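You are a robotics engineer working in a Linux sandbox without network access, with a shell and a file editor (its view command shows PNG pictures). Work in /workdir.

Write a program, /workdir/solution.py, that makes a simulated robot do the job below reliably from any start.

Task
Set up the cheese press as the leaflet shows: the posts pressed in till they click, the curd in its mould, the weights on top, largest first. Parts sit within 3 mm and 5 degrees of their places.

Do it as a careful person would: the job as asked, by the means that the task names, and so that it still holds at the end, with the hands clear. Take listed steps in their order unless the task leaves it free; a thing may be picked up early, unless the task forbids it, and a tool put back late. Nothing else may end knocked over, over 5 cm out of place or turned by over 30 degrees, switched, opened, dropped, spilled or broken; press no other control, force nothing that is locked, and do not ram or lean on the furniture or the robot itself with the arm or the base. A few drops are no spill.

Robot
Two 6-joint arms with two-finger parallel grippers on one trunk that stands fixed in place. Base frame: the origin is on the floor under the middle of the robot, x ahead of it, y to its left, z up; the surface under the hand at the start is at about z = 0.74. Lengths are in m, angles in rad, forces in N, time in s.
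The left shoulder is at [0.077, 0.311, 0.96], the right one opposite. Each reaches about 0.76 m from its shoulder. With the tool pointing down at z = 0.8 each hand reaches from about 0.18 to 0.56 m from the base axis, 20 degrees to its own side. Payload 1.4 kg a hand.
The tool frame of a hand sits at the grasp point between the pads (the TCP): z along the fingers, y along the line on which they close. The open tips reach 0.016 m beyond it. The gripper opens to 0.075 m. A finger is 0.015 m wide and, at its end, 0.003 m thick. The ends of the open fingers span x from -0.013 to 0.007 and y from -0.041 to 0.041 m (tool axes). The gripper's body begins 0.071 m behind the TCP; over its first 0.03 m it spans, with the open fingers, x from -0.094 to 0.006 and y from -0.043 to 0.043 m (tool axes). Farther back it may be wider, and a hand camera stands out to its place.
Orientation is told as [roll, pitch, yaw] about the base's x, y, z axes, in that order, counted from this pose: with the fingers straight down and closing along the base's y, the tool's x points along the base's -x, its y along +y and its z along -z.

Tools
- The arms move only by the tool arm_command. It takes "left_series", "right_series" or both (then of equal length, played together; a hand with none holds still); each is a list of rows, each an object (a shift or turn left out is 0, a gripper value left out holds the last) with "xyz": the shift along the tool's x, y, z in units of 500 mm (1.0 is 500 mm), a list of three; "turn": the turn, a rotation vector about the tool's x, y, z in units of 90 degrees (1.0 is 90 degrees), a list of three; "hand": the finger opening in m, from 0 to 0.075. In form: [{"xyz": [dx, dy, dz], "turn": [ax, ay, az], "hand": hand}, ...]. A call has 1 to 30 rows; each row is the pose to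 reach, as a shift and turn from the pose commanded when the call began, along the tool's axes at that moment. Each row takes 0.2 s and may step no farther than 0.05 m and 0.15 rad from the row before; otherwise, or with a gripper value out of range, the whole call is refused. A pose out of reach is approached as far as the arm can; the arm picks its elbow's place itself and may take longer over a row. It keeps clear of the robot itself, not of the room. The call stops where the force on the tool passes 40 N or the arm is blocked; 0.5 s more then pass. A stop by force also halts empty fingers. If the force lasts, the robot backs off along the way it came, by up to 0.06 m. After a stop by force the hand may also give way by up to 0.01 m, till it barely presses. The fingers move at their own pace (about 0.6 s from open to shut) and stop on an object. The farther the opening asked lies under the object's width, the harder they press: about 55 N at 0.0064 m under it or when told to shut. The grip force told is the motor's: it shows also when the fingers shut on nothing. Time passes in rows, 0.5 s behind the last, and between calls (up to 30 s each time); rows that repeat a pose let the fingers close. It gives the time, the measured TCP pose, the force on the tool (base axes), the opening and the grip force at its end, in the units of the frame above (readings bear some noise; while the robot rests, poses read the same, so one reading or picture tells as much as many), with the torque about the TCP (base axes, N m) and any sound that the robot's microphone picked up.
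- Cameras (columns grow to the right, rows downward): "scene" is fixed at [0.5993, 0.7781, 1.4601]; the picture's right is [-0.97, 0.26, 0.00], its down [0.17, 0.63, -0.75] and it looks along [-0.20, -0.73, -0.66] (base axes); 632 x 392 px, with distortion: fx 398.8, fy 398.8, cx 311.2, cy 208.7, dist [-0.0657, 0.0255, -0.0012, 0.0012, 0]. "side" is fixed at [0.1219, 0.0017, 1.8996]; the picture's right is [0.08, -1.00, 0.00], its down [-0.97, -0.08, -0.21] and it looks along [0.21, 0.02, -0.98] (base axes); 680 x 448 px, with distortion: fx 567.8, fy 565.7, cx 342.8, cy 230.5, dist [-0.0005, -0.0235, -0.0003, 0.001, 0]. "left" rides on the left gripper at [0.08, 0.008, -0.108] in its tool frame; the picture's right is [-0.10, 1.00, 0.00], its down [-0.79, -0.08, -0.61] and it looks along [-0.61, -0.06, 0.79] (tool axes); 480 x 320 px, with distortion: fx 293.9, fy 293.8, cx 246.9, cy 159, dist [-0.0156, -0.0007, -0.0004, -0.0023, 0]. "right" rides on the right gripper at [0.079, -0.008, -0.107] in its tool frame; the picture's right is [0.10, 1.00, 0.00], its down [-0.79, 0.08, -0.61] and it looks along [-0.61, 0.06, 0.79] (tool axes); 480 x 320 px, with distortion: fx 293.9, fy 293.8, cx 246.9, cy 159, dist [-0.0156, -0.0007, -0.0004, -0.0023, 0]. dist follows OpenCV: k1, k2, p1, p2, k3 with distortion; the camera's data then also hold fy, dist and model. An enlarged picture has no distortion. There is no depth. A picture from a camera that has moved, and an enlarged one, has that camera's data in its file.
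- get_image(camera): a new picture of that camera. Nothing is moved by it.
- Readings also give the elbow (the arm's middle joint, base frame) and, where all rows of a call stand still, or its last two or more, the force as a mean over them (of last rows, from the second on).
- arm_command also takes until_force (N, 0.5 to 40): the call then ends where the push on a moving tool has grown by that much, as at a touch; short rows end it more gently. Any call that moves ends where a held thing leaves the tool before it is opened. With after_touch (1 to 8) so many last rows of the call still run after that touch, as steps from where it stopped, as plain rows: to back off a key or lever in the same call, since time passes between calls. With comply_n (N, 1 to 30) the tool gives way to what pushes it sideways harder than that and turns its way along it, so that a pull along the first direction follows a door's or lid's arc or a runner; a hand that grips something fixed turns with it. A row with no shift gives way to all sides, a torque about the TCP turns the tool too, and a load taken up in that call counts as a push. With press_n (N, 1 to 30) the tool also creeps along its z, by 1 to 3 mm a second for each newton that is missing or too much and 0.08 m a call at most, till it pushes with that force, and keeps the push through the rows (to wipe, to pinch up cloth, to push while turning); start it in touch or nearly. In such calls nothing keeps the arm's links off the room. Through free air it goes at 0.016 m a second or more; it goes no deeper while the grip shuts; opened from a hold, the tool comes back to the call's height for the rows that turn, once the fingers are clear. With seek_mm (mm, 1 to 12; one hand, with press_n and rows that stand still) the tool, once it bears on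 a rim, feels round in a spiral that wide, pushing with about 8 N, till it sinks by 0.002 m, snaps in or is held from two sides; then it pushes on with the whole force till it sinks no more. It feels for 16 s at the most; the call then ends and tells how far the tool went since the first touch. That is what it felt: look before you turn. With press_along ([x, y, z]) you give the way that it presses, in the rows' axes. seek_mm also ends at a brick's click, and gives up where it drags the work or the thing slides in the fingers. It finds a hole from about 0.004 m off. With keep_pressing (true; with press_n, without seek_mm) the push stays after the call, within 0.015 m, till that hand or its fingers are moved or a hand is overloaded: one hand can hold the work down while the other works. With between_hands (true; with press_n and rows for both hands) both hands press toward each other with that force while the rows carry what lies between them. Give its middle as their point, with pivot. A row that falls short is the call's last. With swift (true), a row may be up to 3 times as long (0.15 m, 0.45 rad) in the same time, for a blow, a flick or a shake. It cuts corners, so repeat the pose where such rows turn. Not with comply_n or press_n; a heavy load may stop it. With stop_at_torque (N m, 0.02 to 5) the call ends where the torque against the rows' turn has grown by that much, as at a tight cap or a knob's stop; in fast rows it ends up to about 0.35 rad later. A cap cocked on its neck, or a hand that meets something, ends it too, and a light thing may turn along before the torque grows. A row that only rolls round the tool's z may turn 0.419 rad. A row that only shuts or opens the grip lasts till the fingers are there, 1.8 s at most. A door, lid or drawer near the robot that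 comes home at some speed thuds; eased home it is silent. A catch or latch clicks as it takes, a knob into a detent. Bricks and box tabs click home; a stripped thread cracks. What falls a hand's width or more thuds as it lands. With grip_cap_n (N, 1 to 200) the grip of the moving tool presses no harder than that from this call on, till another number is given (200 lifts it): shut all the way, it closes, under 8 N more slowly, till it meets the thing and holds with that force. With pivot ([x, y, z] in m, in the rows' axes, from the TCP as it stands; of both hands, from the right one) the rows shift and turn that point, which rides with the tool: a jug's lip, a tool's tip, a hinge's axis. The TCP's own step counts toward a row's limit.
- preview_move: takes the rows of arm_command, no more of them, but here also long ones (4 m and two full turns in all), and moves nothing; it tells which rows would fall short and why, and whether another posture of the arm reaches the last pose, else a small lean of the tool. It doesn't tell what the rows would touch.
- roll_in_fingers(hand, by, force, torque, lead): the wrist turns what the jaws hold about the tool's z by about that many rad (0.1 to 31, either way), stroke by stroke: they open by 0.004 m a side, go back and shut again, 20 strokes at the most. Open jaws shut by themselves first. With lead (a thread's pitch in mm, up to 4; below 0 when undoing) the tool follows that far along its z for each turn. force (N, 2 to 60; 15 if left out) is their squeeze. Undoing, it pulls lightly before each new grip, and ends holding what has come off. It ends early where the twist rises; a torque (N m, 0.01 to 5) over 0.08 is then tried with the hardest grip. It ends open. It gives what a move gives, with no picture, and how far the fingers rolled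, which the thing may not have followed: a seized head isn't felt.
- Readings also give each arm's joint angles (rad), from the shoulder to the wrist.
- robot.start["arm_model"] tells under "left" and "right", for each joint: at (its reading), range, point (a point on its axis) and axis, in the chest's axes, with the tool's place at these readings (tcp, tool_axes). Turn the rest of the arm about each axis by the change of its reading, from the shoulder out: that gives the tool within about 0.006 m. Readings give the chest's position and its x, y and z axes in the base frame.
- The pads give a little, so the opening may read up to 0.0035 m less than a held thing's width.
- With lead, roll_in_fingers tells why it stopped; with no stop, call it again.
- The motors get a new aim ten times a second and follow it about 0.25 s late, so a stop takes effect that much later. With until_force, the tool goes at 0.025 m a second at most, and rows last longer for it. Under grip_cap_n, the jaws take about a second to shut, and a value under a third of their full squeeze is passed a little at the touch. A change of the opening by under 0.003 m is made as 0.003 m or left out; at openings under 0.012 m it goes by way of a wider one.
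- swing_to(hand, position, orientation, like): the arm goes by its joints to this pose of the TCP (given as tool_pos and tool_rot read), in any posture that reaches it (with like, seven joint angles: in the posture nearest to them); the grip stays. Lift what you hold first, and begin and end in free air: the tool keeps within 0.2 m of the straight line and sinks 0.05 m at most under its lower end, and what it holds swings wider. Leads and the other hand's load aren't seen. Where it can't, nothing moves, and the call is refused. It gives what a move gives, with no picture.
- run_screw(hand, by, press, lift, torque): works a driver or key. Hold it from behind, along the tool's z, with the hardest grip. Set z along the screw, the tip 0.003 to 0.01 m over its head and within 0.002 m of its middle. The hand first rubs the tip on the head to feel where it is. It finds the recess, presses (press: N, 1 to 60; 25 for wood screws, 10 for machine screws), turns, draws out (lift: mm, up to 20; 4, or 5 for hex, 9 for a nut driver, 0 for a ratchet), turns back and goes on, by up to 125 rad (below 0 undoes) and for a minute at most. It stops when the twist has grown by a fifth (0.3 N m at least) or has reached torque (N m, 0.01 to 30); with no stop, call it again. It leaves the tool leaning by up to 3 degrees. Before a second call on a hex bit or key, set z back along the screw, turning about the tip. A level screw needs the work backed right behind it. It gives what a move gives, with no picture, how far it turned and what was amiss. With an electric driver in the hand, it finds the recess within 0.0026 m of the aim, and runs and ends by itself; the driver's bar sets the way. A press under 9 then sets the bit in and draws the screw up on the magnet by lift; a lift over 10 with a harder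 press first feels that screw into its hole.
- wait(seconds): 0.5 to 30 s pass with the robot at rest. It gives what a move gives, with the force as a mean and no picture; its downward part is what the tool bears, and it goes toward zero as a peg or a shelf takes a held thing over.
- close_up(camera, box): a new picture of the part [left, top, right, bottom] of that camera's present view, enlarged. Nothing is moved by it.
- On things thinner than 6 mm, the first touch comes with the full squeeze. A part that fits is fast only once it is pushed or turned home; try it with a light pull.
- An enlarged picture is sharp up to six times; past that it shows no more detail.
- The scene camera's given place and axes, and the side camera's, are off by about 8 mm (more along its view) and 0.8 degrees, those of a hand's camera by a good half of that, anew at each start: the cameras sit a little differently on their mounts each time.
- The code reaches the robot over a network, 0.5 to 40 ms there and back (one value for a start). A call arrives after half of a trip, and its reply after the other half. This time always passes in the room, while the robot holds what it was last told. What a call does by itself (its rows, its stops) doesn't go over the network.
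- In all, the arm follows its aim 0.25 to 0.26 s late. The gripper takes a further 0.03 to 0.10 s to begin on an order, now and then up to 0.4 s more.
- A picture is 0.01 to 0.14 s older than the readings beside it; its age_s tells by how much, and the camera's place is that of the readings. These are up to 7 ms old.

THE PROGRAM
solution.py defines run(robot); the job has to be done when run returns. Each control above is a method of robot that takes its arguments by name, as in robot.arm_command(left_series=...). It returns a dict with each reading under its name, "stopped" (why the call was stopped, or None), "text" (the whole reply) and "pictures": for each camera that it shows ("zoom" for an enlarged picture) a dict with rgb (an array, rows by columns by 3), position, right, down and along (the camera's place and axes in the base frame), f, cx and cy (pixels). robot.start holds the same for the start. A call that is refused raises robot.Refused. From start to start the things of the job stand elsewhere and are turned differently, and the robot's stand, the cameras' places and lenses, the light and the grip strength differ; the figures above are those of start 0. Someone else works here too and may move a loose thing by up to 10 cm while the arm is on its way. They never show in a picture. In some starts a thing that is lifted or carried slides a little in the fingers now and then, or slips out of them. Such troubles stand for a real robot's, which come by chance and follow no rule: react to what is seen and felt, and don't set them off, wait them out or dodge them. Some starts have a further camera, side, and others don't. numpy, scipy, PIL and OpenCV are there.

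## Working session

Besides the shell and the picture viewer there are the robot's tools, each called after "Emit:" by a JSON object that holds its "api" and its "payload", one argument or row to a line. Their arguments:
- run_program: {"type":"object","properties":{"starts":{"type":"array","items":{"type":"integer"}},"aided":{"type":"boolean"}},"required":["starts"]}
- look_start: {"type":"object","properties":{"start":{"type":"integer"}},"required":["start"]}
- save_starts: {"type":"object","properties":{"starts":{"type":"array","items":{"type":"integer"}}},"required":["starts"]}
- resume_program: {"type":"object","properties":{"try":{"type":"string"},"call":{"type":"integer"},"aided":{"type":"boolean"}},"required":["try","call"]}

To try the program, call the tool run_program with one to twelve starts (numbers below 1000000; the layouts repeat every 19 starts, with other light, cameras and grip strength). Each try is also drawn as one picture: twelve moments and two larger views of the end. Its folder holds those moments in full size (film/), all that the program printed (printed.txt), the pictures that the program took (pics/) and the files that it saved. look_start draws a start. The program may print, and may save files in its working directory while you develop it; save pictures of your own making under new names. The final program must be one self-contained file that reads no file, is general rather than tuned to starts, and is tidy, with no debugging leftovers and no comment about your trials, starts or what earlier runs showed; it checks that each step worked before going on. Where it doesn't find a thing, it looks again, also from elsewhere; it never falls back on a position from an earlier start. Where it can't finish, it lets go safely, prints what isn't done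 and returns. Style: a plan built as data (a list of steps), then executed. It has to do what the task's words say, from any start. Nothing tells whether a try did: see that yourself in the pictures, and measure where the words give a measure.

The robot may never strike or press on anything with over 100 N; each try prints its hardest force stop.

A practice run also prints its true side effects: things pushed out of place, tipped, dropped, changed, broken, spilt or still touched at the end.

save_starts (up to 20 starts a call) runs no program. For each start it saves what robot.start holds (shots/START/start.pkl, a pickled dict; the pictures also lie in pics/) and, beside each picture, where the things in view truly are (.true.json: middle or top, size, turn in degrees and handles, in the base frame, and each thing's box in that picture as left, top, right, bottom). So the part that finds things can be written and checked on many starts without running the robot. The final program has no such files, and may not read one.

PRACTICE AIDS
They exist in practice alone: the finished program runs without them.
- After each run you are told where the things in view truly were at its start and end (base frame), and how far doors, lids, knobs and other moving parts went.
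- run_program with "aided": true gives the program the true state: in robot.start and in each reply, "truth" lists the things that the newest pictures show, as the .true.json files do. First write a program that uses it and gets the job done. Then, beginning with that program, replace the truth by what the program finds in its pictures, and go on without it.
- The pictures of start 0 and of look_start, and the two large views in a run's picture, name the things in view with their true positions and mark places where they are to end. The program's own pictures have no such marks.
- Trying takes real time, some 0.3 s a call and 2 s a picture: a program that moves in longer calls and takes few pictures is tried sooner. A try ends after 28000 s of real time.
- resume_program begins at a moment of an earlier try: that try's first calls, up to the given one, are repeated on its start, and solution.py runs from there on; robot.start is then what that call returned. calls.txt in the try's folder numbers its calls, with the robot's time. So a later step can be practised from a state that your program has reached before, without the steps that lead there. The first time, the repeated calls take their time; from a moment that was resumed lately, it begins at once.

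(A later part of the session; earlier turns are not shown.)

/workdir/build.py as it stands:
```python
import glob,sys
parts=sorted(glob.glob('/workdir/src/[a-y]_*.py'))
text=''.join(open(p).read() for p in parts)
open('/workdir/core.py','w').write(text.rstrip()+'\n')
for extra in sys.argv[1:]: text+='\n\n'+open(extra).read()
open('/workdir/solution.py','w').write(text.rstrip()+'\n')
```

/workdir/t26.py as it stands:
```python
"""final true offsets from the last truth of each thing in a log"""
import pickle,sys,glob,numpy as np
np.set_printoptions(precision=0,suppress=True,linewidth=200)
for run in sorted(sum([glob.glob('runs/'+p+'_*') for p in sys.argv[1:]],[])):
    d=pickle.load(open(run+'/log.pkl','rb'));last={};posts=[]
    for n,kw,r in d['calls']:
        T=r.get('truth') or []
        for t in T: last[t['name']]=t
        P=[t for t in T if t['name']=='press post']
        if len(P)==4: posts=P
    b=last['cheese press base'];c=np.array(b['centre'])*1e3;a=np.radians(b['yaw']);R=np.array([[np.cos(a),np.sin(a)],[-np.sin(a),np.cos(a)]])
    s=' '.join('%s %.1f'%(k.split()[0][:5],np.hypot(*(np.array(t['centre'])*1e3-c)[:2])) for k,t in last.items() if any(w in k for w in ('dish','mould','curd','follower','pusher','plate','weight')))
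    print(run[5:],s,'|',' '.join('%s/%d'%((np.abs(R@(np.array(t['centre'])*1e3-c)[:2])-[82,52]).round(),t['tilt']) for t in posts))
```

Emit:
{"api": "run_program", "payload": {
  "starts": [211,158,177,208,199,198],
  "aided": true
}}

```text
start 211: the program ran to its end; ended at 1156 s after 821 calls; force stops 0; side effects: none; picture: runs/037_start211/film.png
truly, at the start (base frame, m): cheese press base middle [0.43, -0.002, 0.757], turned -76.0 degrees; whey dish middle [0.425, 0.215, 0.76], turned -90.0 degrees; cheese mould middle [0.53, 0.197, 0.777], turned -90.0 degrees; round of curd middle [0.531, 0.385, 0.767], turned 40.0 degrees; follower middle [0.399, 0.37, 0.762], turned -14.0 degrees; pusher block middle [0.525, 0.259, 0.765], turned 2.0 degrees; pressing plate middle [0.581, -0.349, 0.799], turned 177.0 degrees; large press weight middle [0.425, -0.27, 0.762], turned -89.0 degrees; middle press weight middle [0.356, -0.376, 0.761], turned -11.0 degrees; small press weight middle [0.424, -0.181, 0.762], turned -89.0 degrees; press post middle [0.61, 0.37, 0.818], turned -90.0 degrees; press post middle [0.61, 0.31, 0.818], turned -90.0 degrees; press post middle [0.61, 0.25, 0.818], turned -90.0 degrees; press post middle [0.61, 0.19, 0.818], turned -90.0 degrees; right cheese board middle [0.5, -0.271, 0.744], turned -89.0 degrees; left cheese board middle [0.505, 0.28, 0.755], turned -90.0 degrees
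truly, at the end (base frame, m): cheese press base middle [0.43, -0.003, 0.757], turned -76.0 degrees; whey dish middle [0.43, -0.003, 0.78], turned -121.0 degrees; cheese mould middle [0.431, -0.002, 0.801], turned -99.0 degrees; round of curd middle [0.431, -0.002, 0.795], turned -6.0 degrees; follower middle [0.432, -0.002, 0.827], turned -62.0 degrees; pusher block middle [0.432, -0.002, 0.838], turned -30.0 degrees; pressing plate middle [0.43, -0.002, 0.904], turned -76.0 degrees; large press weight middle [0.43, -0.003, 0.881], turned -57.0 degrees; middle press weight middle [0.43, -0.003, 0.908], turned 7.0 degrees; small press weight middle [0.43, -0.001, 0.934], turned -69.0 degrees; press post middle [0.36, 0.065, 0.825], turned -135.0 degrees; press post middle [0.461, 0.089, 0.825], turned -121.0 degrees; press post middle [0.399, -0.095, 0.825], turned -132.0 degrees; press post middle [0.5, -0.07, 0.825], turned -99.0 degrees; right cheese board middle [0.5, -0.271, 0.744], turned -89.0 degrees; left cheese board middle [0.505, 0.28, 0.755], turned -90.0 degrees
Trying to put post 1 in its place: it is caught on the way down.
calls 821 real 1528 cpu 147

start 158: the program ran to its end; ended at 1286 s after 943 calls; force stops 0; side effects: none; picture: runs/037_start158/film.png
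truly, at the start (base frame, m): cheese press base middle [0.525, 0.01, 0.757], turned -90.0 degrees; whey dish middle [0.374, 0.139, 0.758], turned 160.0 degrees; cheese mould middle [0.53, 0.197, 0.777], turned -90.0 degrees; round of curd middle [0.53, 0.422, 0.764], turned -112.0 degrees; follower middle [0.453, 0.378, 0.762], turned -179.0 degrees; pusher block middle [0.518, 0.269, 0.765], turned 150.0 degrees; pressing plate middle [0.574, -0.262, 0.799], turned -91.0 degrees; large press weight middle [0.437, -0.256, 0.762], turned -91.0 degrees; middle press weight middle [0.348, -0.322, 0.758], turned -140.0 degrees; small press weight middle [0.439, -0.167, 0.762], turned -91.0 degrees; press post middle [0.61, 0.37, 0.818], turned -90.0 degrees; press post middle [0.61, 0.31, 0.818], turned -90.0 degrees; press post middle [0.61, 0.25, 0.818], turned -90.0 degrees; press post middle [0.61, 0.19, 0.818], turned -90.0 degrees; right cheese board middle [0.512, -0.261, 0.744], turned -91.0 degrees; left cheese board middle [0.505, 0.28, 0.755], turned -90.0 degrees
truly, at the end (base frame, m): cheese press base middle [0.525, 0.01, 0.757], turned -90.0 degrees; whey dish middle [0.525, 0.011, 0.78], turned 156.0 degrees; cheese mould middle [0.526, 0.011, 0.801], turned -109.0 degrees; round of curd middle [0.527, 0.011, 0.795], turned 179.0 degrees; follower middle [0.525, 0.011, 0.827], turned 137.0 degrees; pusher block middle [0.526, 0.011, 0.838], turned 127.0 degrees; pressing plate middle [0.526, 0.01, 0.904], turned -90.0 degrees; large press weight middle [0.526, 0.01, 0.881], turned -65.0 degrees; middle press weight middle [0.525, 0.01, 0.908], turned -80.0 degrees; small press weight middle [0.526, 0.011, 0.934], turned -83.0 degrees; press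 post middle [0.473, 0.092, 0.825], turned -127.0 degrees; press post middle [0.473, -0.072, 0.825], turned -137.0 degrees; press post middle [0.577, 0.092, 0.825], turned -104.0 degrees; press post middle [0.577, -0.072, 0.825], turned -107.0 degrees; left cheese board middle [0.504, 0.28, 0.755], turned -90.0 degrees; right cheese board middle [0.512, -0.261, 0.744], turned -91.0 degrees
Trying to put the curd in its place: it slipped out of the left hand.
calls 943 real 1682 cpu 158

start 177: the program ran to its end; ended at 1452 s after 1031 calls; force stops 0; side effects: none; picture: runs/037_start177/film.png
truly, at the start (base frame, m): cheese press base middle [0.525, 0.01, 0.757], turned -90.0 degrees; whey dish middle [0.374, 0.139, 0.758], turned 160.0 degrees; cheese mould middle [0.53, 0.197, 0.777], turned -90.0 degrees; round of curd middle [0.53, 0.422, 0.764], turned -112.0 degrees; follower middle [0.453, 0.378, 0.762], turned -179.0 degrees; pusher block middle [0.518, 0.269, 0.765], turned 149.0 degrees; pressing plate middle [0.574, -0.262, 0.799], turned -91.0 degrees; large press weight middle [0.437, -0.257, 0.762], turned -91.0 degrees; middle press weight middle [0.348, -0.322, 0.758], turned -140.0 degrees; small press weight middle [0.439, -0.168, 0.762], turned -91.0 degrees; press post middle [0.61, 0.37, 0.818], turned -90.0 degrees; press post middle [0.61, 0.31, 0.818], turned -90.0 degrees; press post middle [0.61, 0.25, 0.818], turned -90.0 degrees; press post middle [0.61, 0.19, 0.818], turned -90.0 degrees; left cheese board middle [0.505, 0.28, 0.755], turned -90.0 degrees; right cheese board middle [0.512, -0.261, 0.744], turned -91.0 degrees
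truly, at the end (base frame, m): cheese press base middle [0.525, 0.01, 0.757], turned -90.0 degrees; whey dish middle [0.526, 0.009, 0.78], turned 166.0 degrees; cheese mould middle [0.526, 0.01, 0.801], turned -108.0 degrees; round of curd middle [0.525, 0.01, 0.795], turned 172.0 degrees; follower middle [0.525, 0.01, 0.827], turned 142.0 degrees; pusher block middle [0.524, 0.011, 0.838], turned 120.0 degrees; pressing plate middle [0.526, 0.01, 0.904], turned -90.0 degrees; large press weight middle [0.525, 0.01, 0.881], turned -72.0 degrees; middle press weight middle [0.525, 0.01, 0.908], turned -177.0 degrees; small press weight middle [0.525, 0.01, 0.934], turned -80.0 degrees; press post middle [0.473, 0.092, 0.825], turned -127.0 degrees; press post middle [0.473, -0.072, 0.825], turned -136.0 degrees; press post middle [0.577, 0.092, 0.825], turned -100.0 degrees; press post middle [0.577, -0.072, 0.825], turned -106.0 degrees; right cheese board middle [0.512, -0.261, 0.744], turned -91.0 degrees; left cheese board middle [0.504, 0.28, 0.755], turned -90.0 degrees
Trying to put post 1 in its place: the left hand is held back.
Trying to put post 4 in its place: the left hand is held back.
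calls 1031 real 1878 cpu 159

start 208: the program ran to its end; ended at 1118 s after 761 calls; force stops 0; side effects: none; picture: runs/037_start208/film.png
truly, at the start (base frame, m): cheese press base middle [0.465, 0.008, 0.757], turned -82.0 degrees; whey dish middle [0.375, 0.215, 0.76], turned -90.0 degrees; cheese mould middle [0.488, 0.198, 0.777], turned 83.0 degrees; round of curd middle [0.516, 0.45, 0.758], turned 71.0 degrees; follower middle [0.344, 0.344, 0.762], turned -122.0 degrees; pusher block middle [0.48, 0.285, 0.765], turned -90.0 degrees; pressing plate middle [0.584, -0.323, 0.799], turned 15.0 degrees; large press weight middle [0.305, -0.269, 0.76], turned -3.0 degrees; middle press weight middle [0.364, -0.375, 0.762], turned 121.0 degrees; small press weight middle [0.375, -0.166, 0.762], turned -87.0 degrees; press post middle [0.56, 0.37, 0.818], turned -90.0 degrees; press post middle [0.56, 0.31, 0.818], turned -90.0 degrees; press post middle [0.56, 0.25, 0.818], turned -90.0 degrees; press post middle [0.56, 0.19, 0.818], turned -90.0 degrees; right cheese board middle [0.455, -0.255, 0.744], turned -87.0 degrees; left cheese board middle [0.455, 0.28, 0.755], turned -90.0 degrees
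truly, at the end (base frame, m): cheese press base middle [0.465, 0.008, 0.757], turned -82.0 degrees; whey dish middle [0.465, 0.008, 0.78], turned -99.0 degrees; cheese mould middle [0.465, 0.007, 0.801], turned 41.0 degrees; round of curd middle [0.465, 0.007, 0.795], turned 10.0 degrees; follower middle [0.466, 0.007, 0.827], turned -174.0 degrees; pusher block middle [0.466, 0.007, 0.838], turned -126.0 degrees; pressing plate middle [0.465, 0.009, 0.904], turned 98.0 degrees; large press weight middle [0.465, 0.009, 0.881], turned -19.0 degrees; middle press weight middle [0.465, 0.009, 0.908], turned 174.0 degrees; small press weight middle [0.465, 0.009, 0.934], turned -67.0 degrees; press post middle [0.402, 0.082, 0.825], turned -127.0 degrees; press post middle [0.504, 0.097, 0.825], turned -110.0 degrees; press post middle [0.426, -0.081, 0.825], turned -125.0 degrees; press post middle [0.529, -0.065, 0.825], turned -103.0 degrees; left cheese board middle [0.455, 0.28, 0.755], turned -90.0 degrees; right cheese board middle [0.455, -0.255, 0.744], turned -87.0 degrees
calls 761 real 1478 cpu 161

start 199: the program ran to its end; ended at 1110 s after 758 calls; force stops 0; side effects: none; picture: runs/037_start199/film.png
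truly, at the start (base frame, m): cheese press base middle [0.298, 0.077, 0.757], turned -84.0 degrees; whey dish middle [0.239, 0.26, 0.76], turned -12.0 degrees; cheese mould middle [0.383, 0.344, 0.777], turned -123.0 degrees; round of curd middle [0.471, 0.503, 0.758], turned -109.0 degrees; follower middle [0.27, 0.383, 0.762], turned 27.0 degrees; pusher block middle [0.196, 0.381, 0.761], turned -104.0 degrees; pressing plate middle [0.433, -0.307, 0.799], turned 114.0 degrees; large press weight middle [0.268, -0.194, 0.762], turned 146.0 degrees; middle press weight middle [0.205, -0.288, 0.76], turned 117.0 degrees; small press weight middle [0.27, -0.075, 0.759], turned 95.0 degrees; press post middle [0.46, 0.42, 0.818], turned -90.0 degrees; press post middle [0.46, 0.36, 0.818], turned -90.0 degrees; press post middle [0.46, 0.3, 0.818], turned -90.0 degrees; press post middle [0.46, 0.24, 0.818], turned -90.0 degrees; right cheese board middle [0.355, -0.21, 0.744], turned -90.0 degrees; left cheese board middle [0.355, 0.33, 0.755], turned -90.0 degrees
truly, at the end (base frame, m): cheese press base middle [0.298, 0.077, 0.757], turned -84.0 degrees; whey dish middle [0.299, 0.077, 0.78], turned -31.0 degrees; cheese mould middle [0.298, 0.077, 0.801], turned -164.0 degrees; round of curd middle [0.298, 0.077, 0.795], turned -177.0 degrees; follower middle [0.298, 0.077, 0.827], turned -34.0 degrees; pusher block middle [0.297, 0.076, 0.838], turned 176.0 degrees; pressing plate middle [0.298, 0.077, 0.904], turned 96.0 degrees; large press weight middle [0.298, 0.076, 0.881], turned 143.0 degrees; middle press weight middle [0.298, 0.077, 0.908], turned 66.0 degrees; small press weight middle [0.298, 0.077, 0.934], turned 79.0 degrees; press post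 middle [0.238, 0.153, 0.825], turned -144.0 degrees; press post middle [0.341, 0.164, 0.825], turned -122.0 degrees; press post middle [0.255, -0.01, 0.825], turned -144.0 degrees; press post middle [0.358, 0.0, 0.825], turned -129.0 degrees; left cheese board middle [0.355, 0.33, 0.755], turned -90.0 degrees; right cheese board middle [0.355, -0.21, 0.744], turned -90.0 degrees
calls 758 real 1478 cpu 168

start 198: the program ran to its end; ended at 1102 s after 758 calls; force stops 0; side effects: none; picture: runs/037_start198/film.png
truly, at the start (base frame, m): cheese press base middle [0.411, 0.008, 0.757], turned 88.0 degrees; whey dish middle [0.347, 0.212, 0.76], turned -5.0 degrees; cheese mould middle [0.48, 0.197, 0.777], turned -90.0 degrees; round of curd middle [0.508, 0.418, 0.764], turned 19.0 degrees; follower middle [0.422, 0.381, 0.762], turned 115.0 degrees; pusher block middle [0.303, 0.418, 0.761], turned -49.0 degrees; pressing plate middle [0.562, -0.335, 0.799], turned -152.0 degrees; large press weight middle [0.383, -0.26, 0.762], turned -92.0 degrees; middle press weight middle [0.318, -0.362, 0.762], turned 31.0 degrees; small press weight middle [0.374, -0.184, 0.762], turned 138.0 degrees; press post middle [0.56, 0.37, 0.818], turned -90.0 degrees; press post middle [0.56, 0.31, 0.818], turned -90.0 degrees; press post middle [0.56, 0.25, 0.818], turned -90.0 degrees; press post middle [0.56, 0.19, 0.818], turned -90.0 degrees; left cheese board middle [0.455, 0.28, 0.755], turned -90.0 degrees; right cheese board middle [0.458, -0.266, 0.744], turned -92.0 degrees
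truly, at the end (base frame, m): cheese press base middle [0.411, 0.008, 0.757], turned 88.0 degrees; whey dish middle [0.411, 0.009, 0.78], turned -26.0 degrees; cheese mould middle [0.41, 0.008, 0.801], turned -139.0 degrees; round of curd middle [0.41, 0.009, 0.795], turned -84.0 degrees; follower middle [0.411, 0.009, 0.827], turned 60.0 degrees; pusher block middle [0.411, 0.008, 0.838], turned -69.0 degrees; pressing plate middle [0.411, 0.008, 0.904], turned -92.0 degrees; large press weight middle [0.411, 0.009, 0.881], turned -61.0 degrees; middle press weight middle [0.41, 0.009, 0.908], turned 109.0 degrees; small press weight middle [0.411, 0.009, 0.934], turned 159.0 degrees; press post middle [0.362, 0.092, 0.825], turned -140.0 degrees; press post middle [0.466, 0.088, 0.825], turned -122.0 degrees; press post middle [0.356, -0.072, 0.825], turned -137.0 degrees; press post middle [0.46, -0.076, 0.825], turned -123.0 degrees; left cheese board middle [0.455, 0.28, 0.755], turned -90.0 degrees; right cheese board middle [0.458, -0.266, 0.744], turned -92.0 degrees
calls 758 real 1460 cpu 159
```

```bash
cd /workdir; for d in runs/037_*; do cp solution.py $d/sol.py; done; OMP_NUM_THREADS=1 python t26.py 037 | cut -c1-125; awk '/===== Put post 1/,/===== Press/' runs/037_start211/notes.txt | sed -E 's/ [0-9]+\/[0-9]+//g' | cut -c1-130 | head -24; echo; awk '/===== Put post 1/,/===== Press/' runs/037_start177/notes.txt | sed -E 's/ [0-9]+\/[0-9]+//g' | cut -c1-130 | head -20;  python final.py
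```

```text
037_start158 whey 1.0 chees 1.4 round 2.2 follo 1.0 pushe 1.4 press 1.0 large 1.0 middl 0.0 small 1.4 | [ 0. -0.]/0 [0. 0.]/0
037_start177 whey 1.4 chees 1.0 round 0.0 follo 0.0 pushe 1.4 press 1.0 large 0.0 middl 0.0 small 0.0 | [ 0. -0.]/0 [0. 0.]/0
037_start198 whey 1.0 chees 1.0 round 1.4 follo 1.0 pushe 0.0 press 0.0 large 1.0 middl 1.4 small 1.0 | [ 0. -0.]/0 [-0.  0.]
037_start199 whey 1.0 chees 0.0 round 0.0 follo 0.0 pushe 1.4 press 0.0 large 1.0 middl 0.0 small 0.0 | [-0. -0.]/0 [ 0. -0.]
037_start208 whey 0.0 chees 1.0 round 1.0 follo 1.4 pushe 1.4 press 1.0 large 1.0 middl 1.0 small 1.0 | [0. 0.]/0 [ 1. -1.]/0
037_start211 whey 0.0 chees 1.4 round 1.4 follo 2.2 pushe 2.2 press 1.0 large 0.0 middl 0.0 small 2.0 | [ 1. -1.]/0 [-0.  0.]
#306 ===== Put post 1
#309 spot q 0.69 [ 6.4 -1.1 -0. ] lean 0.0 z 750.3
#309 grasp left score 0.89 tilt 45 h 68
#312 spot q 0.82 [-0.5  0.9  0.8] lean 0.0 z 751.1
#317 spot q 0.79 [-0.5 -1.1 -0.6] lean 0.0 z 750.5
#318 closed 12.8 mm 58.4 N
#327 meas hand [ 3.5 -0.6 -2.1] off [ 0.4 -2.4 47.6] lean 1.1
#336 meas hand [-1.  -1.4  0.6] off [-1.8 -0.6 22. ] lean 0.2
#339 meas hand [-1.  -0.5 -0.3] off [-1.6 -0.4 21.9] lean 0.3
#343 meas hand [0.4 0.4 0.2] off [ 0.1  0.  22.3] lean 0.3
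#347 caught [ 0.5  0.1 15.1] [-2.6  0.3  5.7]
#351 meas hand [-0.3 -0.  -0.2] off [-0.1  0.1 21.8] lean 0.5
#355 caught [ 1.1 -0.2 17. ] [-0.6 -1.   5.2]
#361 meas hand [-0.1  0.3 -0.9] off [-0.1 -0.  22.3] lean 0.3
#365 caught [ 0.6 -0.6 15.6] [ 2.2 -0.3  2.2]
#369 meas hand [ 0.1  0.3 -0. ] off [-0.   0.1 22.7] lean 0.4
#371 caught [ 2.9 -2.7 24.3] [ 0.6  0.3 -0.4]
#371 trouble it is caught on the way down
#376 base [-0.5 -0.8  0.  -0.  -0.  -1. ]
#383 meas hand [ 1.1  0.2 -0.1] off [ 4.1 -1.  52.8] lean 1.0
#389 meas hand [0.7 1.3 0.6] off [ 1.2  0.7 22.2] lean 0.5
#393 meas hand [-0.4  0.1 -0.7] off [-0.2  0.4 20.9] lean 0.5
#398 down [-0.2 -0.2  0.2] F [-0.1  0.4 -0.5]
#400 meas hand [-0.5  0.7  1.1] off [-0.4  0.3  1.1] lean 0.3

#373 ===== Put post 1
#376 spot q 0.68 [ 4.   2.2 -0.1] lean 0.0 z 750.4
#376 grasp left score 0.60 tilt 60 h 80
#379 spot q 0.75 [-1.  -0.6 -0.1] lean 0.0 z 750.2
#383 spot q 0.75 [-0.8 -0.8  0.4] lean 0.0 z 750.6
#388 closed 12.9 mm 56.9 N
#397 meas hand [-0.5 -2.2 -0.6] off [-2.3 -2.2 47.8] lean 0.5
#407 meas hand [ 0.1 -1.  -0.6] off [ 0.2 -0.9 22.4] lean 0.5
#411 caught [ 0.9 -0.8 15.1] [-2.2  0.9  3.8]
#419 meas hand [-0.2  0.8 -0. ] off [-0.5  0.7 22.8] lean 0.6
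#426 trouble the left hand is held back
#431 base [ 0.1  0.3 -0.  -0.  -0.   1. ]
#438 grip q 0.76 [ 1.2  0.2 -1.8 -0.2  4.3  0.3] open 12.9
#438 meas hand [-0.9  1.9  0.1] off [-8.3  9.2 39.4] lean 5.8
#448 meas hand [ 1.1 -1.   0.1] off [ 0.9 -0.4 22.4] lean 0.4
#458 meas hand [-0.6 -0.2 -0.4] off [-0.6  0.1 22.1] lean 0.6
#460 caught [ 1.9 -2.7 23.6] [ 0.6 -0.1  0.8]
#467 meas hand [ 0.2 -0.4 -0.1] off [ 0.6 -0.4 23.9] lean 0.4
#469 caught [ 2.5 -1.5 25.1] [ 1.  -0.6 -0.1]
#476 meas hand [-0.1 -0.4  0.9] off [ 0.  -0.3 24.1] lean 0.4
unused: []
 in edges {'eye'}
 in edges {'eye'}
 in hides {'margin', 'eye'}
 in outlook {'obstacles'}
long: [] lines 2198
```

Emit:
{"api": "run_program", "payload": {
  "starts": [212,213,214,215,216,217,218,219,220,221,222,223]
}}

```text
start 212: the program ran to its end; ended at 1486 s after 991 calls; force stops 0; side effects: none; picture: runs/038_start212/film.png
truly, at the start (base frame, m): cheese press base middle [0.359, -0.107, 0.757], turned -119.0 degrees; whey dish middle [0.325, 0.115, 0.76], turned -90.0 degrees; cheese mould middle [0.43, 0.097, 0.777], turned -90.0 degrees; round of curd middle [0.49, 0.322, 0.764], turned 174.0 degrees; follower middle [0.322, 0.287, 0.762], turned 14.0 degrees; pusher block middle [0.413, 0.188, 0.765], turned 149.0 degrees; pressing plate middle [0.468, -0.383, 0.799], turned -91.0 degrees; large press weight middle [0.245, -0.432, 0.758], turned 71.0 degrees; middle press weight middle [0.329, -0.47, 0.762], turned -91.0 degrees; small press weight middle [0.333, -0.288, 0.762], turned -91.0 degrees; press post middle [0.51, 0.27, 0.818], turned -90.0 degrees; press post middle [0.51, 0.21, 0.818], turned -90.0 degrees; press post middle [0.51, 0.15, 0.818], turned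 -90.0 degrees; press post middle [0.51, 0.09, 0.818], turned -90.0 degrees; right cheese board middle [0.406, -0.382, 0.744], turned -91.0 degrees; left cheese board middle [0.405, 0.18, 0.755], turned -90.0 degrees
truly, at the end (base frame, m): cheese press base middle [0.359, -0.107, 0.757], turned -119.0 degrees; whey dish middle [0.359, -0.108, 0.78], turned -80.0 degrees; cheese mould middle [0.359, -0.107, 0.801], turned -122.0 degrees; round of curd middle [0.359, -0.106, 0.795], turned 5.0 degrees; follower middle [0.36, -0.106, 0.827], turned -14.0 degrees; pusher block middle [0.359, -0.107, 0.838], turned 109.0 degrees; pressing plate middle [0.359, -0.107, 0.904], turned -119.0 degrees; large press weight middle [0.358, -0.106, 0.881], turned 9.0 degrees; middle press weight middle [0.358, -0.107, 0.908], turned -30.0 degrees; small press weight middle [0.36, -0.107, 0.934], turned -52.0 degrees; press post middle [0.353, -0.01, 0.825], turned -133.0 degrees; press post middle [0.274, -0.153, 0.825], turned -147.0 degrees; press post middle [0.444, -0.06, 0.825], turned -128.0 degrees; press post middle [0.365, -0.204, 0.825], turned -140.0 degrees; right cheese board middle [0.406, -0.382, 0.744], turned -91.0 degrees; left cheese board middle [0.405, 0.18, 0.755], turned -90.0 degrees
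Trying to put post 1 in its place: the left hand is held back.
Trying to put post 1 in its place: the left hand is held back.
Trying to put post 1 in its place: the left hand is held back.
Trying to put post 1 in its place: the left hand is held back.

start 213: the program ran to its end; ended at 1094 s after 798 calls; force stops 0; side effects: none; picture: runs/038_start213/film.png
truly, at the start (base frame, m): cheese press base middle [0.363, 0.017, 0.757], turned -100.0 degrees; whey dish middle [0.261, 0.223, 0.76], turned 47.0 degrees; cheese mould middle [0.38, 0.197, 0.777], turned -90.0 degrees; round of curd middle [0.489, 0.455, 0.758], turned -121.0 degrees; follower middle [0.24, 0.373, 0.762], turned -170.0 degrees; pusher block middle [0.367, 0.334, 0.765], turned -85.0 degrees; pressing plate middle [0.417, -0.26, 0.799], turned -90.0 degrees; large press weight middle [0.264, -0.31, 0.762], turned 81.0 degrees; middle press weight middle [0.266, -0.393, 0.76], turned -113.0 degrees; small press weight middle [0.28, -0.168, 0.762], turned -90.0 degrees; press post middle [0.46, 0.37, 0.818], turned -90.0 degrees; press post middle [0.46, 0.31, 0.818], turned -90.0 degrees; press post middle [0.46, 0.25, 0.818], turned -90.0 degrees; press post middle [0.46, 0.19, 0.818], turned -90.0 degrees; left cheese board middle [0.355, 0.28, 0.755], turned -90.0 degrees; right cheese board middle [0.355, -0.26, 0.744], turned -90.0 degrees
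truly, at the end (base frame, m): cheese press base middle [0.363, 0.017, 0.757], turned -100.0 degrees; whey dish middle [0.363, 0.017, 0.78], turned 35.0 degrees; cheese mould middle [0.362, 0.017, 0.801], turned -109.0 degrees; round of curd middle [0.363, 0.016, 0.795], turned 174.0 degrees; follower middle [0.363, 0.017, 0.827], turned 67.0 degrees; pusher block middle [0.363, 0.017, 0.838], turned -140.0 degrees; pressing plate middle [0.363, 0.017, 0.904], turned -100.0 degrees; large press weight middle [0.363, 0.018, 0.881], turned -166.0 degrees; middle press weight middle [0.363, 0.017, 0.908], turned -2.0 degrees; small press weight middle [0.363, 0.017, 0.934], turned -108.0 degrees; press post middle [0.326, 0.107, 0.825], turned -137.0 degrees; press post middle [0.428, 0.089, 0.825], turned -122.0 degrees; press post middle [0.297, -0.055, 0.825], turned -137.0 degrees; press post middle [0.4, -0.073, 0.825], turned -130.0 degrees; left cheese board middle [0.355, 0.28, 0.755], turned -90.0 degrees; right cheese board middle [0.355, -0.26, 0.744], turned -90.0 degrees

start 214: the program ran to its end; ended at 1071 s after 760 calls; force stops 0; side effects: none; picture: runs/038_start214/film.png
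truly, at the start (base frame, m): cheese press base middle [0.44, 0.047, 0.757], turned -107.0 degrees; whey dish middle [0.425, 0.258, 0.76], turned -90.0 degrees; cheese mould middle [0.53, 0.24, 0.777], turned -90.0 degrees; round of curd middle [0.576, 0.495, 0.758], turned 1.0 degrees; follower middle [0.395, 0.406, 0.762], turned 23.0 degrees; pusher block middle [0.531, 0.328, 0.765], turned -90.0 degrees; pressing plate middle [0.568, -0.229, 0.799], turned -84.0 degrees; large press weight middle [0.45, -0.231, 0.762], turned -72.0 degrees; middle press weight middle [0.347, -0.292, 0.758], turned 154.0 degrees; small press weight middle [0.423, -0.151, 0.762], turned -84.0 degrees; press post middle [0.611, 0.413, 0.818], turned -90.0 degrees; press post middle [0.611, 0.353, 0.818], turned -90.0 degrees; press post middle [0.611, 0.293, 0.818], turned -90.0 degrees; press post middle [0.61, 0.233, 0.818], turned -90.0 degrees; right cheese board middle [0.507, -0.235, 0.744], turned -84.0 degrees; left cheese board middle [0.506, 0.323, 0.755], turned -90.0 degrees
truly, at the end (base frame, m): cheese press base middle [0.441, 0.047, 0.757], turned -107.0 degrees; whey dish middle [0.44, 0.047, 0.78], turned -112.0 degrees; cheese mould middle [0.44, 0.046, 0.801], turned -122.0 degrees; round of curd middle [0.441, 0.048, 0.795], turned -51.0 degrees; follower middle [0.44, 0.047, 0.827], turned -28.0 degrees; pusher block middle [0.441, 0.047, 0.838], turned -128.0 degrees; pressing plate middle [0.441, 0.047, 0.904], turned -107.0 degrees; large press weight middle [0.44, 0.047, 0.881], turned -43.0 degrees; middle press weight middle [0.44, 0.047, 0.908], turned -126.0 degrees; small press weight middle [0.441, 0.047, 0.934], turned -71.0 degrees;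 press post middle [0.415, 0.141, 0.825], turned -129.0 degrees; press post middle [0.367, -0.016, 0.825], turned -145.0 degrees; press post middle [0.514, 0.11, 0.825], turned -114.0 degrees; press post middle [0.466, -0.047, 0.825], turned -122.0 degrees; left cheese board middle [0.505, 0.323, 0.755], turned -90.0 degrees; right cheese board middle [0.507, -0.235, 0.744], turned -84.0 degrees

start 215: the program ran to its end; ended at 1189 s after 845 calls; force stops 0; side effects: none; picture: runs/038_start215/film.png
truly, at the start (base frame, m): cheese press base middle [0.525, 0.01, 0.757], turned -90.0 degrees; whey dish middle [0.374, 0.139, 0.758], turned 160.0 degrees; cheese mould middle [0.53, 0.197, 0.777], turned -90.0 degrees; round of curd middle [0.53, 0.422, 0.764], turned -112.0 degrees; follower middle [0.453, 0.378, 0.762], turned -179.0 degrees; pusher block middle [0.518, 0.269, 0.765], turned 149.0 degrees; pressing plate middle [0.574, -0.262, 0.799], turned -91.0 degrees; large press weight middle [0.437, -0.257, 0.762], turned -91.0 degrees; middle press weight middle [0.348, -0.322, 0.758], turned -140.0 degrees; small press weight middle [0.439, -0.168, 0.762], turned -91.0 degrees; press post middle [0.61, 0.37, 0.818], turned -90.0 degrees; press post middle [0.61, 0.31, 0.818], turned -90.0 degrees; press post middle [0.61, 0.25, 0.818], turned -90.0 degrees; press post middle [0.61, 0.19, 0.818], turned -90.0 degrees; right cheese board middle [0.512, -0.261, 0.744], turned -91.0 degrees; left cheese board middle [0.505, 0.28, 0.755], turned -90.0 degrees
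truly, at the end (base frame, m): cheese press base middle [0.525, 0.01, 0.757], turned -90.0 degrees; whey dish middle [0.525, 0.009, 0.78], turned 162.0 degrees; cheese mould middle [0.526, 0.011, 0.801], turned -109.0 degrees; round of curd middle [0.525, 0.01, 0.795], turned 175.0 degrees; follower middle [0.526, 0.011, 0.827], turned 143.0 degrees; pusher block middle [0.526, 0.01, 0.838], turned 126.0 degrees; pressing plate middle [0.525, 0.01, 0.904], turned -90.0 degrees; large press weight middle [0.525, 0.011, 0.881], turned -69.0 degrees; middle press weight middle [0.525, 0.011, 0.908], turned -150.0 degrees; small press weight middle [0.525, 0.011, 0.934], turned -81.0 degrees; press post middle [0.473, 0.092, 0.825], turned -121.0 degrees; press post middle [0.473, -0.072, 0.825], turned -136.0 degrees; press post middle [0.577, 0.092, 0.825], turned -105.0 degrees; press post middle [0.577, -0.072, 0.825], turned -105.0 degrees; left cheese board middle [0.504, 0.28, 0.755], turned -90.0 degrees; right cheese board middle [0.512, -0.261, 0.744], turned -91.0 degrees

start 216: the program ran to its end; ended at 1150 s after 820 calls; force stops 0; side effects: none; picture: runs/038_start216/film.png
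truly, at the start (base frame, m): cheese press base middle [0.425, 0.01, 0.757], turned -90.0 degrees; whey dish middle [0.279, 0.196, 0.76], turned -143.0 degrees; cheese mould middle [0.43, 0.197, 0.777], turned -90.0 degrees; round of curd middle [0.517, 0.457, 0.758], turned 70.0 degrees; follower middle [0.294, 0.394, 0.762], turned 139.0 degrees; pusher block middle [0.418, 0.268, 0.765], turned 87.0 degrees; pressing plate middle [0.506, -0.341, 0.799], turned -112.0 degrees; large press weight middle [0.297, -0.271, 0.762], turned -132.0 degrees; middle press weight middle [0.319, -0.377, 0.762], turned -67.0 degrees; small press weight middle [0.327, -0.128, 0.76], turned 82.0 degrees; press post middle [0.51, 0.37, 0.818], turned -90.0 degrees; press post middle [0.51, 0.31, 0.818], turned -90.0 degrees; press post middle [0.51, 0.25, 0.818], turned -90.0 degrees; press post middle [0.51, 0.19, 0.818], turned -90.0 degrees; right cheese board middle [0.416, -0.262, 0.744], turned -89.0 degrees; left cheese board middle [0.405, 0.28, 0.755], turned -90.0 degrees
truly, at the end (base frame, m): cheese press base middle [0.425, 0.01, 0.757], turned -90.0 degrees; whey dish middle [0.424, 0.01, 0.78], turned -149.0 degrees; cheese mould middle [0.424, 0.01, 0.801], turned -136.0 degrees; round of curd middle [0.426, 0.011, 0.795], turned 17.0 degrees; follower middle [0.425, 0.01, 0.827], turned 57.0 degrees; pusher block middle [0.424, 0.01, 0.838], turned 58.0 degrees; pressing plate middle [0.425, 0.01, 0.904], turned -90.0 degrees; large press weight middle [0.425, 0.011, 0.881], turned -141.0 degrees; middle press weight middle [0.424, 0.011, 0.908], turned 15.0 degrees; small press weight middle [0.424, 0.01, 0.934], turned 60.0 degrees; press post middle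 [0.373, 0.092, 0.825], turned -136.0 degrees; press post middle [0.477, 0.092, 0.825], turned -121.0 degrees; press post middle [0.373, -0.072, 0.825], turned -135.0 degrees; press post middle [0.477, -0.072, 0.825], turned -120.0 degrees; right cheese board middle [0.416, -0.262, 0.744], turned -89.0 degrees; left cheese board middle [0.405, 0.28, 0.755], turned -90.0 degrees

start 217: the program ran to its end; ended at 1213 s after 848 calls; force stops 0; side effects: none; picture: runs/038_start217/film.png
truly, at the start (base frame, m): cheese press base middle [0.411, 0.008, 0.757], turned 88.0 degrees; whey dish middle [0.347, 0.212, 0.76], turned -5.0 degrees; cheese mould middle [0.48, 0.197, 0.777], turned -90.0 degrees; round of curd middle [0.508, 0.418, 0.764], turned 19.0 degrees; follower middle [0.422, 0.381, 0.762], turned 115.0 degrees; pusher block middle [0.303, 0.418, 0.761], turned -49.0 degrees; pressing plate middle [0.562, -0.335, 0.799], turned -152.0 degrees; large press weight middle [0.383, -0.26, 0.762], turned -92.0 degrees; middle press weight middle [0.318, -0.362, 0.762], turned 31.0 degrees; small press weight middle [0.374, -0.184, 0.762], turned 138.0 degrees; press post middle [0.56, 0.37, 0.818], turned -90.0 degrees; press post middle [0.56, 0.31, 0.818], turned -90.0 degrees; press post middle [0.56, 0.25, 0.818], turned -90.0 degrees; press post middle [0.56, 0.19, 0.818], turned -90.0 degrees; right cheese board middle [0.458, -0.266, 0.744], turned -92.0 degrees; left cheese board middle [0.455, 0.28, 0.755], turned -90.0 degrees
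truly, at the end (base frame, m): cheese press base middle [0.411, 0.008, 0.757], turned 88.0 degrees; whey dish middle [0.411, 0.008, 0.78], turned -22.0 degrees; cheese mould middle [0.411, 0.009, 0.801], turned -142.0 degrees; round of curd middle [0.411, 0.008, 0.795], turned -93.0 degrees; follower middle [0.411, 0.009, 0.827], turned 59.0 degrees; pusher block middle [0.41, 0.009, 0.838], turned 153.0 degrees; pressing plate middle [0.411, 0.008, 0.904], turned -92.0 degrees; large press weight middle [0.411, 0.008, 0.881], turned -68.0 degrees; middle press weight middle [0.411, 0.008, 0.908], turned 111.0 degrees; small press weight middle [0.411, 0.008, 0.934], turned 161.0 degrees; press post middle [0.362, 0.092, 0.825], turned -138.0 degrees; press post middle [0.466, 0.088, 0.825], turned -122.0 degrees; press post middle [0.356, -0.072, 0.825], turned -138.0 degrees; press post middle [0.46, -0.076, 0.825], turned -122.0 degrees; left cheese board middle [0.455, 0.28, 0.755], turned -90.0 degrees; right cheese board middle [0.458, -0.266, 0.744], turned -92.0 degrees

start 218: the program ran to its end; ended at 1253 s after 879 calls; force stops 0; side effects: none; picture: runs/038_start218/film.png
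truly, at the start (base frame, m): cheese press base middle [0.298, 0.077, 0.757], turned -84.0 degrees; whey dish middle [0.239, 0.26, 0.76], turned -12.0 degrees; cheese mould middle [0.383, 0.344, 0.777], turned -123.0 degrees; round of curd middle [0.471, 0.503, 0.758], turned -109.0 degrees; follower middle [0.27, 0.383, 0.762], turned 26.0 degrees; pusher block middle [0.197, 0.381, 0.761], turned -104.0 degrees; pressing plate middle [0.433, -0.307, 0.799], turned 114.0 degrees; large press weight middle [0.268, -0.194, 0.762], turned 146.0 degrees; middle press weight middle [0.205, -0.288, 0.76], turned 117.0 degrees; small press weight middle [0.27, -0.075, 0.759], turned 95.0 degrees; press post middle [0.46, 0.42, 0.818], turned -90.0 degrees; press post middle [0.46, 0.36, 0.818], turned -90.0 degrees; press post middle [0.46, 0.3, 0.818], turned -90.0 degrees; press post middle [0.46, 0.24, 0.818], turned -90.0 degrees; right cheese board middle [0.355, -0.21, 0.744], turned -90.0 degrees; left cheese board middle [0.355, 0.33, 0.755], turned -90.0 degrees
truly, at the end (base frame, m): cheese press base middle [0.298, 0.077, 0.757], turned -84.0 degrees; whey dish middle [0.297, 0.077, 0.78], turned -30.0 degrees; cheese mould middle [0.298, 0.078, 0.801], turned -166.0 degrees; round of curd middle [0.299, 0.078, 0.795], turned -176.0 degrees; follower middle [0.298, 0.077, 0.827], turned -64.0 degrees; pusher block middle [0.298, 0.076, 0.838], turned -88.0 degrees; pressing plate middle [0.298, 0.077, 0.904], turned 96.0 degrees; large press weight middle [0.298, 0.077, 0.881], turned 142.0 degrees; middle press weight middle [0.298, 0.077, 0.908], turned 70.0 degrees; small press weight middle [0.298, 0.077, 0.934], turned 74.0 degrees; press post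 middle [0.238, 0.153, 0.825], turned -142.0 degrees; press post middle [0.342, 0.163, 0.825], turned -122.0 degrees; press post middle [0.255, -0.01, 0.825], turned -143.0 degrees; press post middle [0.358, 0.0, 0.825], turned -130.0 degrees; left cheese board middle [0.355, 0.33, 0.755], turned -90.0 degrees; right cheese board middle [0.355, -0.21, 0.744], turned -90.0 degrees
Trying to put the large weight in its place: the left arm finds no free way.

start 219: the program ran to its end; ended at 1067 s after 757 calls; force stops 0; side effects: none; picture: runs/038_start219/film.png
truly, at the start (base frame, m): cheese press base middle [0.437, 0.054, 0.757], turned 152.0 degrees; whey dish middle [0.346, 0.27, 0.76], turned 110.0 degrees; cheese mould middle [0.453, 0.271, 0.777], turned -176.0 degrees; round of curd middle [0.546, 0.511, 0.758], turned -68.0 degrees; follower middle [0.337, 0.416, 0.762], turned 12.0 degrees; pusher block middle [0.48, 0.335, 0.765], turned -90.0 degrees; pressing plate middle [0.56, -0.284, 0.799], turned 63.0 degrees; large press weight middle [0.341, -0.224, 0.762], turned 17.0 degrees; middle press weight middle [0.32, -0.311, 0.762], turned -35.0 degrees; small press weight middle [0.384, -0.143, 0.762], turned -102.0 degrees; press post middle [0.56, 0.42, 0.818], turned -90.0 degrees; press post middle [0.56, 0.36, 0.818], turned -90.0 degrees; press post middle [0.56, 0.3, 0.818], turned -90.0 degrees; press post middle [0.56, 0.24, 0.818], turned -90.0 degrees; right cheese board middle [0.455, -0.21, 0.744], turned -90.0 degrees; left cheese board middle [0.455, 0.33, 0.755], turned -90.0 degrees
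truly, at the end (base frame, m): cheese press base middle [0.437, 0.054, 0.757], turned 152.0 degrees; whey dish middle [0.436, 0.054, 0.78], turned 86.0 degrees; cheese mould middle [0.437, 0.055, 0.801], turned 152.0 degrees; round of curd middle [0.437, 0.054, 0.795], turned -123.0 degrees; follower middle [0.437, 0.054, 0.827], turned -39.0 degrees; pusher block middle [0.437, 0.054, 0.838], turned -126.0 degrees; pressing plate middle [0.437, 0.054, 0.904], turned 152.0 degrees; large press weight middle [0.437, 0.055, 0.881], turned 41.0 degrees; middle press weight middle [0.437, 0.054, 0.908], turned 42.0 degrees; small press weight middle [0.436, 0.054, 0.934], turned -85.0 degrees; press post middle [0.389, 0.138, 0.825], turned -126.0 degrees; press post middle [0.341, 0.046, 0.825], turned -133.0 degrees; press post middle [0.534, 0.062, 0.825], turned -109.0 degrees; press post middle [0.486, -0.03, 0.825], turned -126.0 degrees; left cheese board middle [0.455, 0.33, 0.755], turned -90.0 degrees; right cheese board middle [0.455, -0.21, 0.744], turned -90.0 degrees

start 220: the program ran to its end; ended at 1192 s after 871 calls; force stops 0; side effects: none; picture: runs/038_start220/film.png
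truly, at the start (base frame, m): cheese press base middle [0.456, 0.015, 0.757], turned 102.0 degrees; whey dish middle [0.353, 0.205, 0.76], turned -91.0 degrees; cheese mould middle [0.496, 0.212, 0.777], turned -41.0 degrees; round of curd middle [0.553, 0.458, 0.758], turned 102.0 degrees; follower middle [0.425, 0.361, 0.762], turned -110.0 degrees; pusher block middle [0.317, 0.39, 0.765], turned 89.0 degrees; pressing plate middle [0.567, -0.351, 0.799], turned -111.0 degrees; large press weight middle [0.373, -0.283, 0.762], turned 81.0 degrees; middle press weight middle [0.308, -0.395, 0.759], turned 73.0 degrees; small press weight middle [0.387, -0.167, 0.762], turned -94.0 degrees; press post middle [0.56, 0.37, 0.818], turned -90.0 degrees; press post middle [0.56, 0.31, 0.818], turned -90.0 degrees; press post middle [0.56, 0.25, 0.818], turned -90.0 degrees; press post middle [0.56, 0.19, 0.818], turned -90.0 degrees; right cheese board middle [0.456, -0.264, 0.744], turned -94.0 degrees; left cheese board middle [0.455, 0.28, 0.755], turned -90.0 degrees
truly, at the end (base frame, m): cheese press base middle [0.456, 0.015, 0.757], turned 102.0 degrees; whey dish middle [0.456, 0.014, 0.78], turned -116.0 degrees; cheese mould middle [0.456, 0.015, 0.801], turned -75.0 degrees; round of curd middle [0.457, 0.016, 0.795], turned 48.0 degrees; follower middle [0.457, 0.015, 0.827], turned -150.0 degrees; pusher block middle [0.457, 0.014, 0.838], turned 18.0 degrees; pressing plate middle [0.456, 0.015, 0.904], turned -78.0 degrees; large press weight middle [0.456, 0.016, 0.881], turned 117.0 degrees; middle press weight middle [0.457, 0.016, 0.908], turned 167.0 degrees; small press weight middle [0.456, 0.016, 0.934], turned -74.0 degrees; press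 post middle [0.388, 0.084, 0.825], turned -131.0 degrees; press post middle [0.49, 0.106, 0.825], turned -115.0 degrees; press post middle [0.422, -0.076, 0.825], turned -131.0 degrees; press post middle [0.524, -0.055, 0.825], turned -108.0 degrees; left cheese board middle [0.455, 0.28, 0.755], turned -90.0 degrees; right cheese board middle [0.456, -0.264, 0.744], turned -94.0 degrees

start 221: the program ran to its end; ended at 1191 s after 840 calls; force stops 0; side effects: none; picture: runs/038_start221/film.png
truly, at the start (base frame, m): cheese press base middle [0.37, -0.011, 0.757], turned 0.0 degrees; whey dish middle [0.221, 0.181, 0.76], turned -180.0 degrees; cheese mould middle [0.38, 0.147, 0.777], turned -90.0 degrees; round of curd middle [0.433, 0.394, 0.758], turned -171.0 degrees; follower middle [0.303, 0.353, 0.762], turned -26.0 degrees; pusher block middle [0.364, 0.251, 0.765], turned -137.0 degrees; pressing plate middle [0.423, -0.3, 0.799], turned -86.0 degrees; large press weight middle [0.311, -0.346, 0.762], turned 100.0 degrees; middle press weight middle [0.228, -0.435, 0.76], turned -32.0 degrees; small press weight middle [0.271, -0.193, 0.762], turned 16.0 degrees; press post middle [0.46, 0.32, 0.818], turned -90.0 degrees; press post middle [0.46, 0.26, 0.818], turned -90.0 degrees; press post middle [0.46, 0.2, 0.818], turned -90.0 degrees; press post middle [0.46, 0.14, 0.818], turned -90.0 degrees; right cheese board middle [0.361, -0.305, 0.744], turned -86.0 degrees; left cheese board middle [0.355, 0.23, 0.755], turned -90.0 degrees
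truly, at the end (base frame, m): cheese press base middle [0.37, -0.011, 0.757], turned 0.0 degrees; whey dish middle [0.371, -0.011, 0.78], turned 173.0 degrees; cheese mould middle [0.37, -0.011, 0.801], turned -110.0 degrees; round of curd middle [0.371, -0.011, 0.795], turned 125.0 degrees; follower middle [0.37, -0.011, 0.827], turned -111.0 degrees; pusher block middle [0.371, -0.011, 0.838], turned -174.0 degrees; pressing plate middle [0.37, -0.01, 0.904], turned 0.0 degrees; large press weight middle [0.37, -0.01, 0.881], turned 176.0 degrees; middle press weight middle [0.37, -0.011, 0.908], turned -114.0 degrees; small press weight middle [0.37, -0.01, 0.934], turned -3.0 degrees; press post middle [0.289, 0.042, 0.825], turned -143.0 degrees; press post middle [0.288, -0.062, 0.825], turned -142.0 degrees; press post middle [0.453, 0.041, 0.825], turned -114.0 degrees; press post middle [0.452, -0.063, 0.825], turned -124.0 degrees; right cheese board middle [0.361, -0.305, 0.744], turned -86.0 degrees; left cheese board middle [0.355, 0.23, 0.755], turned -90.0 degrees
Trying to put the curd in its place: it slipped out of the left hand.

start 222: the program ran to its end; ended at 1169 s after 826 calls; force stops 0; side effects: none; picture: runs/038_start222/film.png
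truly, at the start (base frame, m): cheese press base middle [0.425, 0.019, 0.757], turned -93.0 degrees; whey dish middle [0.325, 0.215, 0.76], turned -90.0 degrees; cheese mould middle [0.43, 0.197, 0.777], turned -90.0 degrees; round of curd middle [0.551, 0.441, 0.758], turned 173.0 degrees; follower middle [0.301, 0.413, 0.761], turned -44.0 degrees; pusher block middle [0.414, 0.276, 0.765], turned -96.0 degrees; pressing plate middle [0.5, -0.331, 0.799], turned 166.0 degrees; large press weight middle [0.264, -0.281, 0.762], turned -45.0 degrees; middle press weight middle [0.317, -0.395, 0.762], turned -97.0 degrees; small press weight middle [0.335, -0.141, 0.76], turned -173.0 degrees; press post middle [0.51, 0.37, 0.818], turned -90.0 degrees; press post middle [0.51, 0.31, 0.818], turned -90.0 degrees; press post middle [0.51, 0.25, 0.818], turned -90.0 degrees; press post middle [0.51, 0.19, 0.818], turned -90.0 degrees; right cheese board middle [0.397, -0.278, 0.744], turned -93.0 degrees; left cheese board middle [0.405, 0.28, 0.755], turned -90.0 degrees
truly, at the end (base frame, m): cheese press base middle [0.425, 0.019, 0.757], turned -93.0 degrees; whey dish middle [0.426, 0.019, 0.78], turned -100.0 degrees; cheese mould middle [0.425, 0.019, 0.801], turned -101.0 degrees; round of curd middle [0.425, 0.02, 0.795], turned 124.0 degrees; follower middle [0.425, 0.02, 0.827], turned -134.0 degrees; pusher block middle [0.424, 0.019, 0.838], turned -118.0 degrees; pressing plate middle [0.425, 0.019, 0.904], turned -93.0 degrees; large press weight middle [0.425, 0.018, 0.881], turned -76.0 degrees; middle press weight middle [0.425, 0.019, 0.908], turned -11.0 degrees; small press weight middle [0.425, 0.018, 0.934], turned 167.0 degrees; press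 post middle [0.378, 0.103, 0.825], turned -132.0 degrees; press post middle [0.481, 0.097, 0.825], turned -116.0 degrees; press post middle [0.368, -0.06, 0.825], turned -131.0 degrees; press post middle [0.472, -0.066, 0.825], turned -126.0 degrees; right cheese board middle [0.397, -0.278, 0.744], turned -93.0 degrees; left cheese board middle [0.405, 0.28, 0.755], turned -90.0 degrees
Trying to put the pusher in its place: it is not where it was.

start 223: the program ran to its end; ended at 1410 s after 907 calls; force stops 0; side effects: none; picture: runs/038_start223/film.png
truly, at the start (base frame, m): cheese press base middle [0.308, -0.029, 0.757], turned 161.0 degrees; whey dish middle [0.275, 0.165, 0.76], turned -90.0 degrees; cheese mould middle [0.38, 0.147, 0.777], turned -90.0 degrees; round of curd middle [0.501, 0.396, 0.758], turned 10.0 degrees; follower middle [0.274, 0.332, 0.762], turned -177.0 degrees; pusher block middle [0.407, 0.259, 0.765], turned 8.0 degrees; pressing plate middle [0.467, -0.384, 0.799], turned -148.0 degrees; large press weight middle [0.293, -0.292, 0.762], turned 147.0 degrees; middle press weight middle [0.221, -0.374, 0.762], turned 80.0 degrees; small press weight middle [0.28, -0.218, 0.762], turned -90.0 degrees; press post middle [0.46, 0.32, 0.818], turned -90.0 degrees; press post middle [0.46, 0.26, 0.818], turned -90.0 degrees; press post middle [0.46, 0.2, 0.818], turned -90.0 degrees; press post middle [0.46, 0.14, 0.818], turned -90.0 degrees; right cheese board middle [0.355, -0.31, 0.744], turned -90.0 degrees; left cheese board middle [0.355, 0.23, 0.755], turned -90.0 degrees
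truly, at the end (base frame, m): cheese press base middle [0.308, -0.029, 0.757], turned 161.0 degrees; whey dish middle [0.308, -0.029, 0.78], turned -114.0 degrees; cheese mould middle [0.308, -0.029, 0.801], turned -113.0 degrees; round of curd middle [0.309, -0.029, 0.795], turned -55.0 degrees; follower middle [0.308, -0.029, 0.827], turned 98.0 degrees; pusher block middle [0.308, -0.029, 0.838], turned -42.0 degrees; pressing plate middle [0.309, -0.029, 0.904], turned -19.0 degrees; large press weight middle [0.308, -0.029, 0.881], turned 150.0 degrees; middle press weight middle [0.309, -0.03, 0.908], turned -90.0 degrees; small press weight middle [0.308, -0.028, 0.934], turned -96.0 degrees; press post middle [0.248, 0.047, 0.825], turned -146.0 degrees; press post middle [0.214, -0.051, 0.825], turned -147.0 degrees; press post middle [0.403, -0.007, 0.825], turned -117.0 degrees; press post middle [0.368, -0.105, 0.825], turned -122.0 degrees; right cheese board middle [0.355, -0.31, 0.744], turned -90.0 degrees; left cheese board middle [0.355, 0.23, 0.755], turned -90.0 degrees
Trying to put the follower in its place: it is not seen in the fingers.
Trying to put the follower in its place: it is not seen in the fingers.
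Trying to put the follower in its place: it is not seen in the fingers.
Trying to put the follower in its place: it is not seen in the fingers.
```

```bash
cd /workdir; for d in runs/038_*; do cp solution.py $d/sol.py; done; cp solution.py old/solution_038.py; cp -r src old/src_038; ls runs/038_start223 runs/038_start223/film; head -c 600 runs/038_start223/calls.txt; for d in runs/038_*; do echo -n "$(grep -c -i 'snap\|click' $d/calls.txt) "; done
```

```text
runs/038_start223:
calls.txt
film
film.png
pics
printed.txt
sol.py
solution.py

runs/038_start223/film:
00_0s.png
01_37s.png
02_83s.png
03_129s.png
04_240s.png
05_332s.png
06_512s.png
07_708s.png
08_876s.png
09_1024s.png
10_1268s.png
11_1410s.png
1 3.0 s arm_command
2 5.7 s arm_command
3 8.3 s arm_command
4 8.3 s close_up
5 10.1 s arm_command
6 10.1 s close_up
7 12.2 s arm_command
8 12.3 s close_up
9 14.0 s arm_command
10 14.1 s close_up
11 16.0 s arm_command
12 16.1 s close_up
13 18.0 s arm_command
14 18.1 s close_up
15 19.6 s arm_command
16 19.6 s close_up
17 21.8 s arm_command
18 21.8 s close_up
19 23.4 s arm_command
20 23.4 s close_up
21 26.9 s arm_command
22 26.9 s close_up
23 31.9 s arm_command
24 31.9 s close_up
25 34.3 s arm_command
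26 34.3 s close_up
27 37.0 s arm_command
28 42.2 s arm_command
29 42.2 s close_up
30 44.0 s arm_0 0 0 0 0 0 0 0 0 0 0 0 
```

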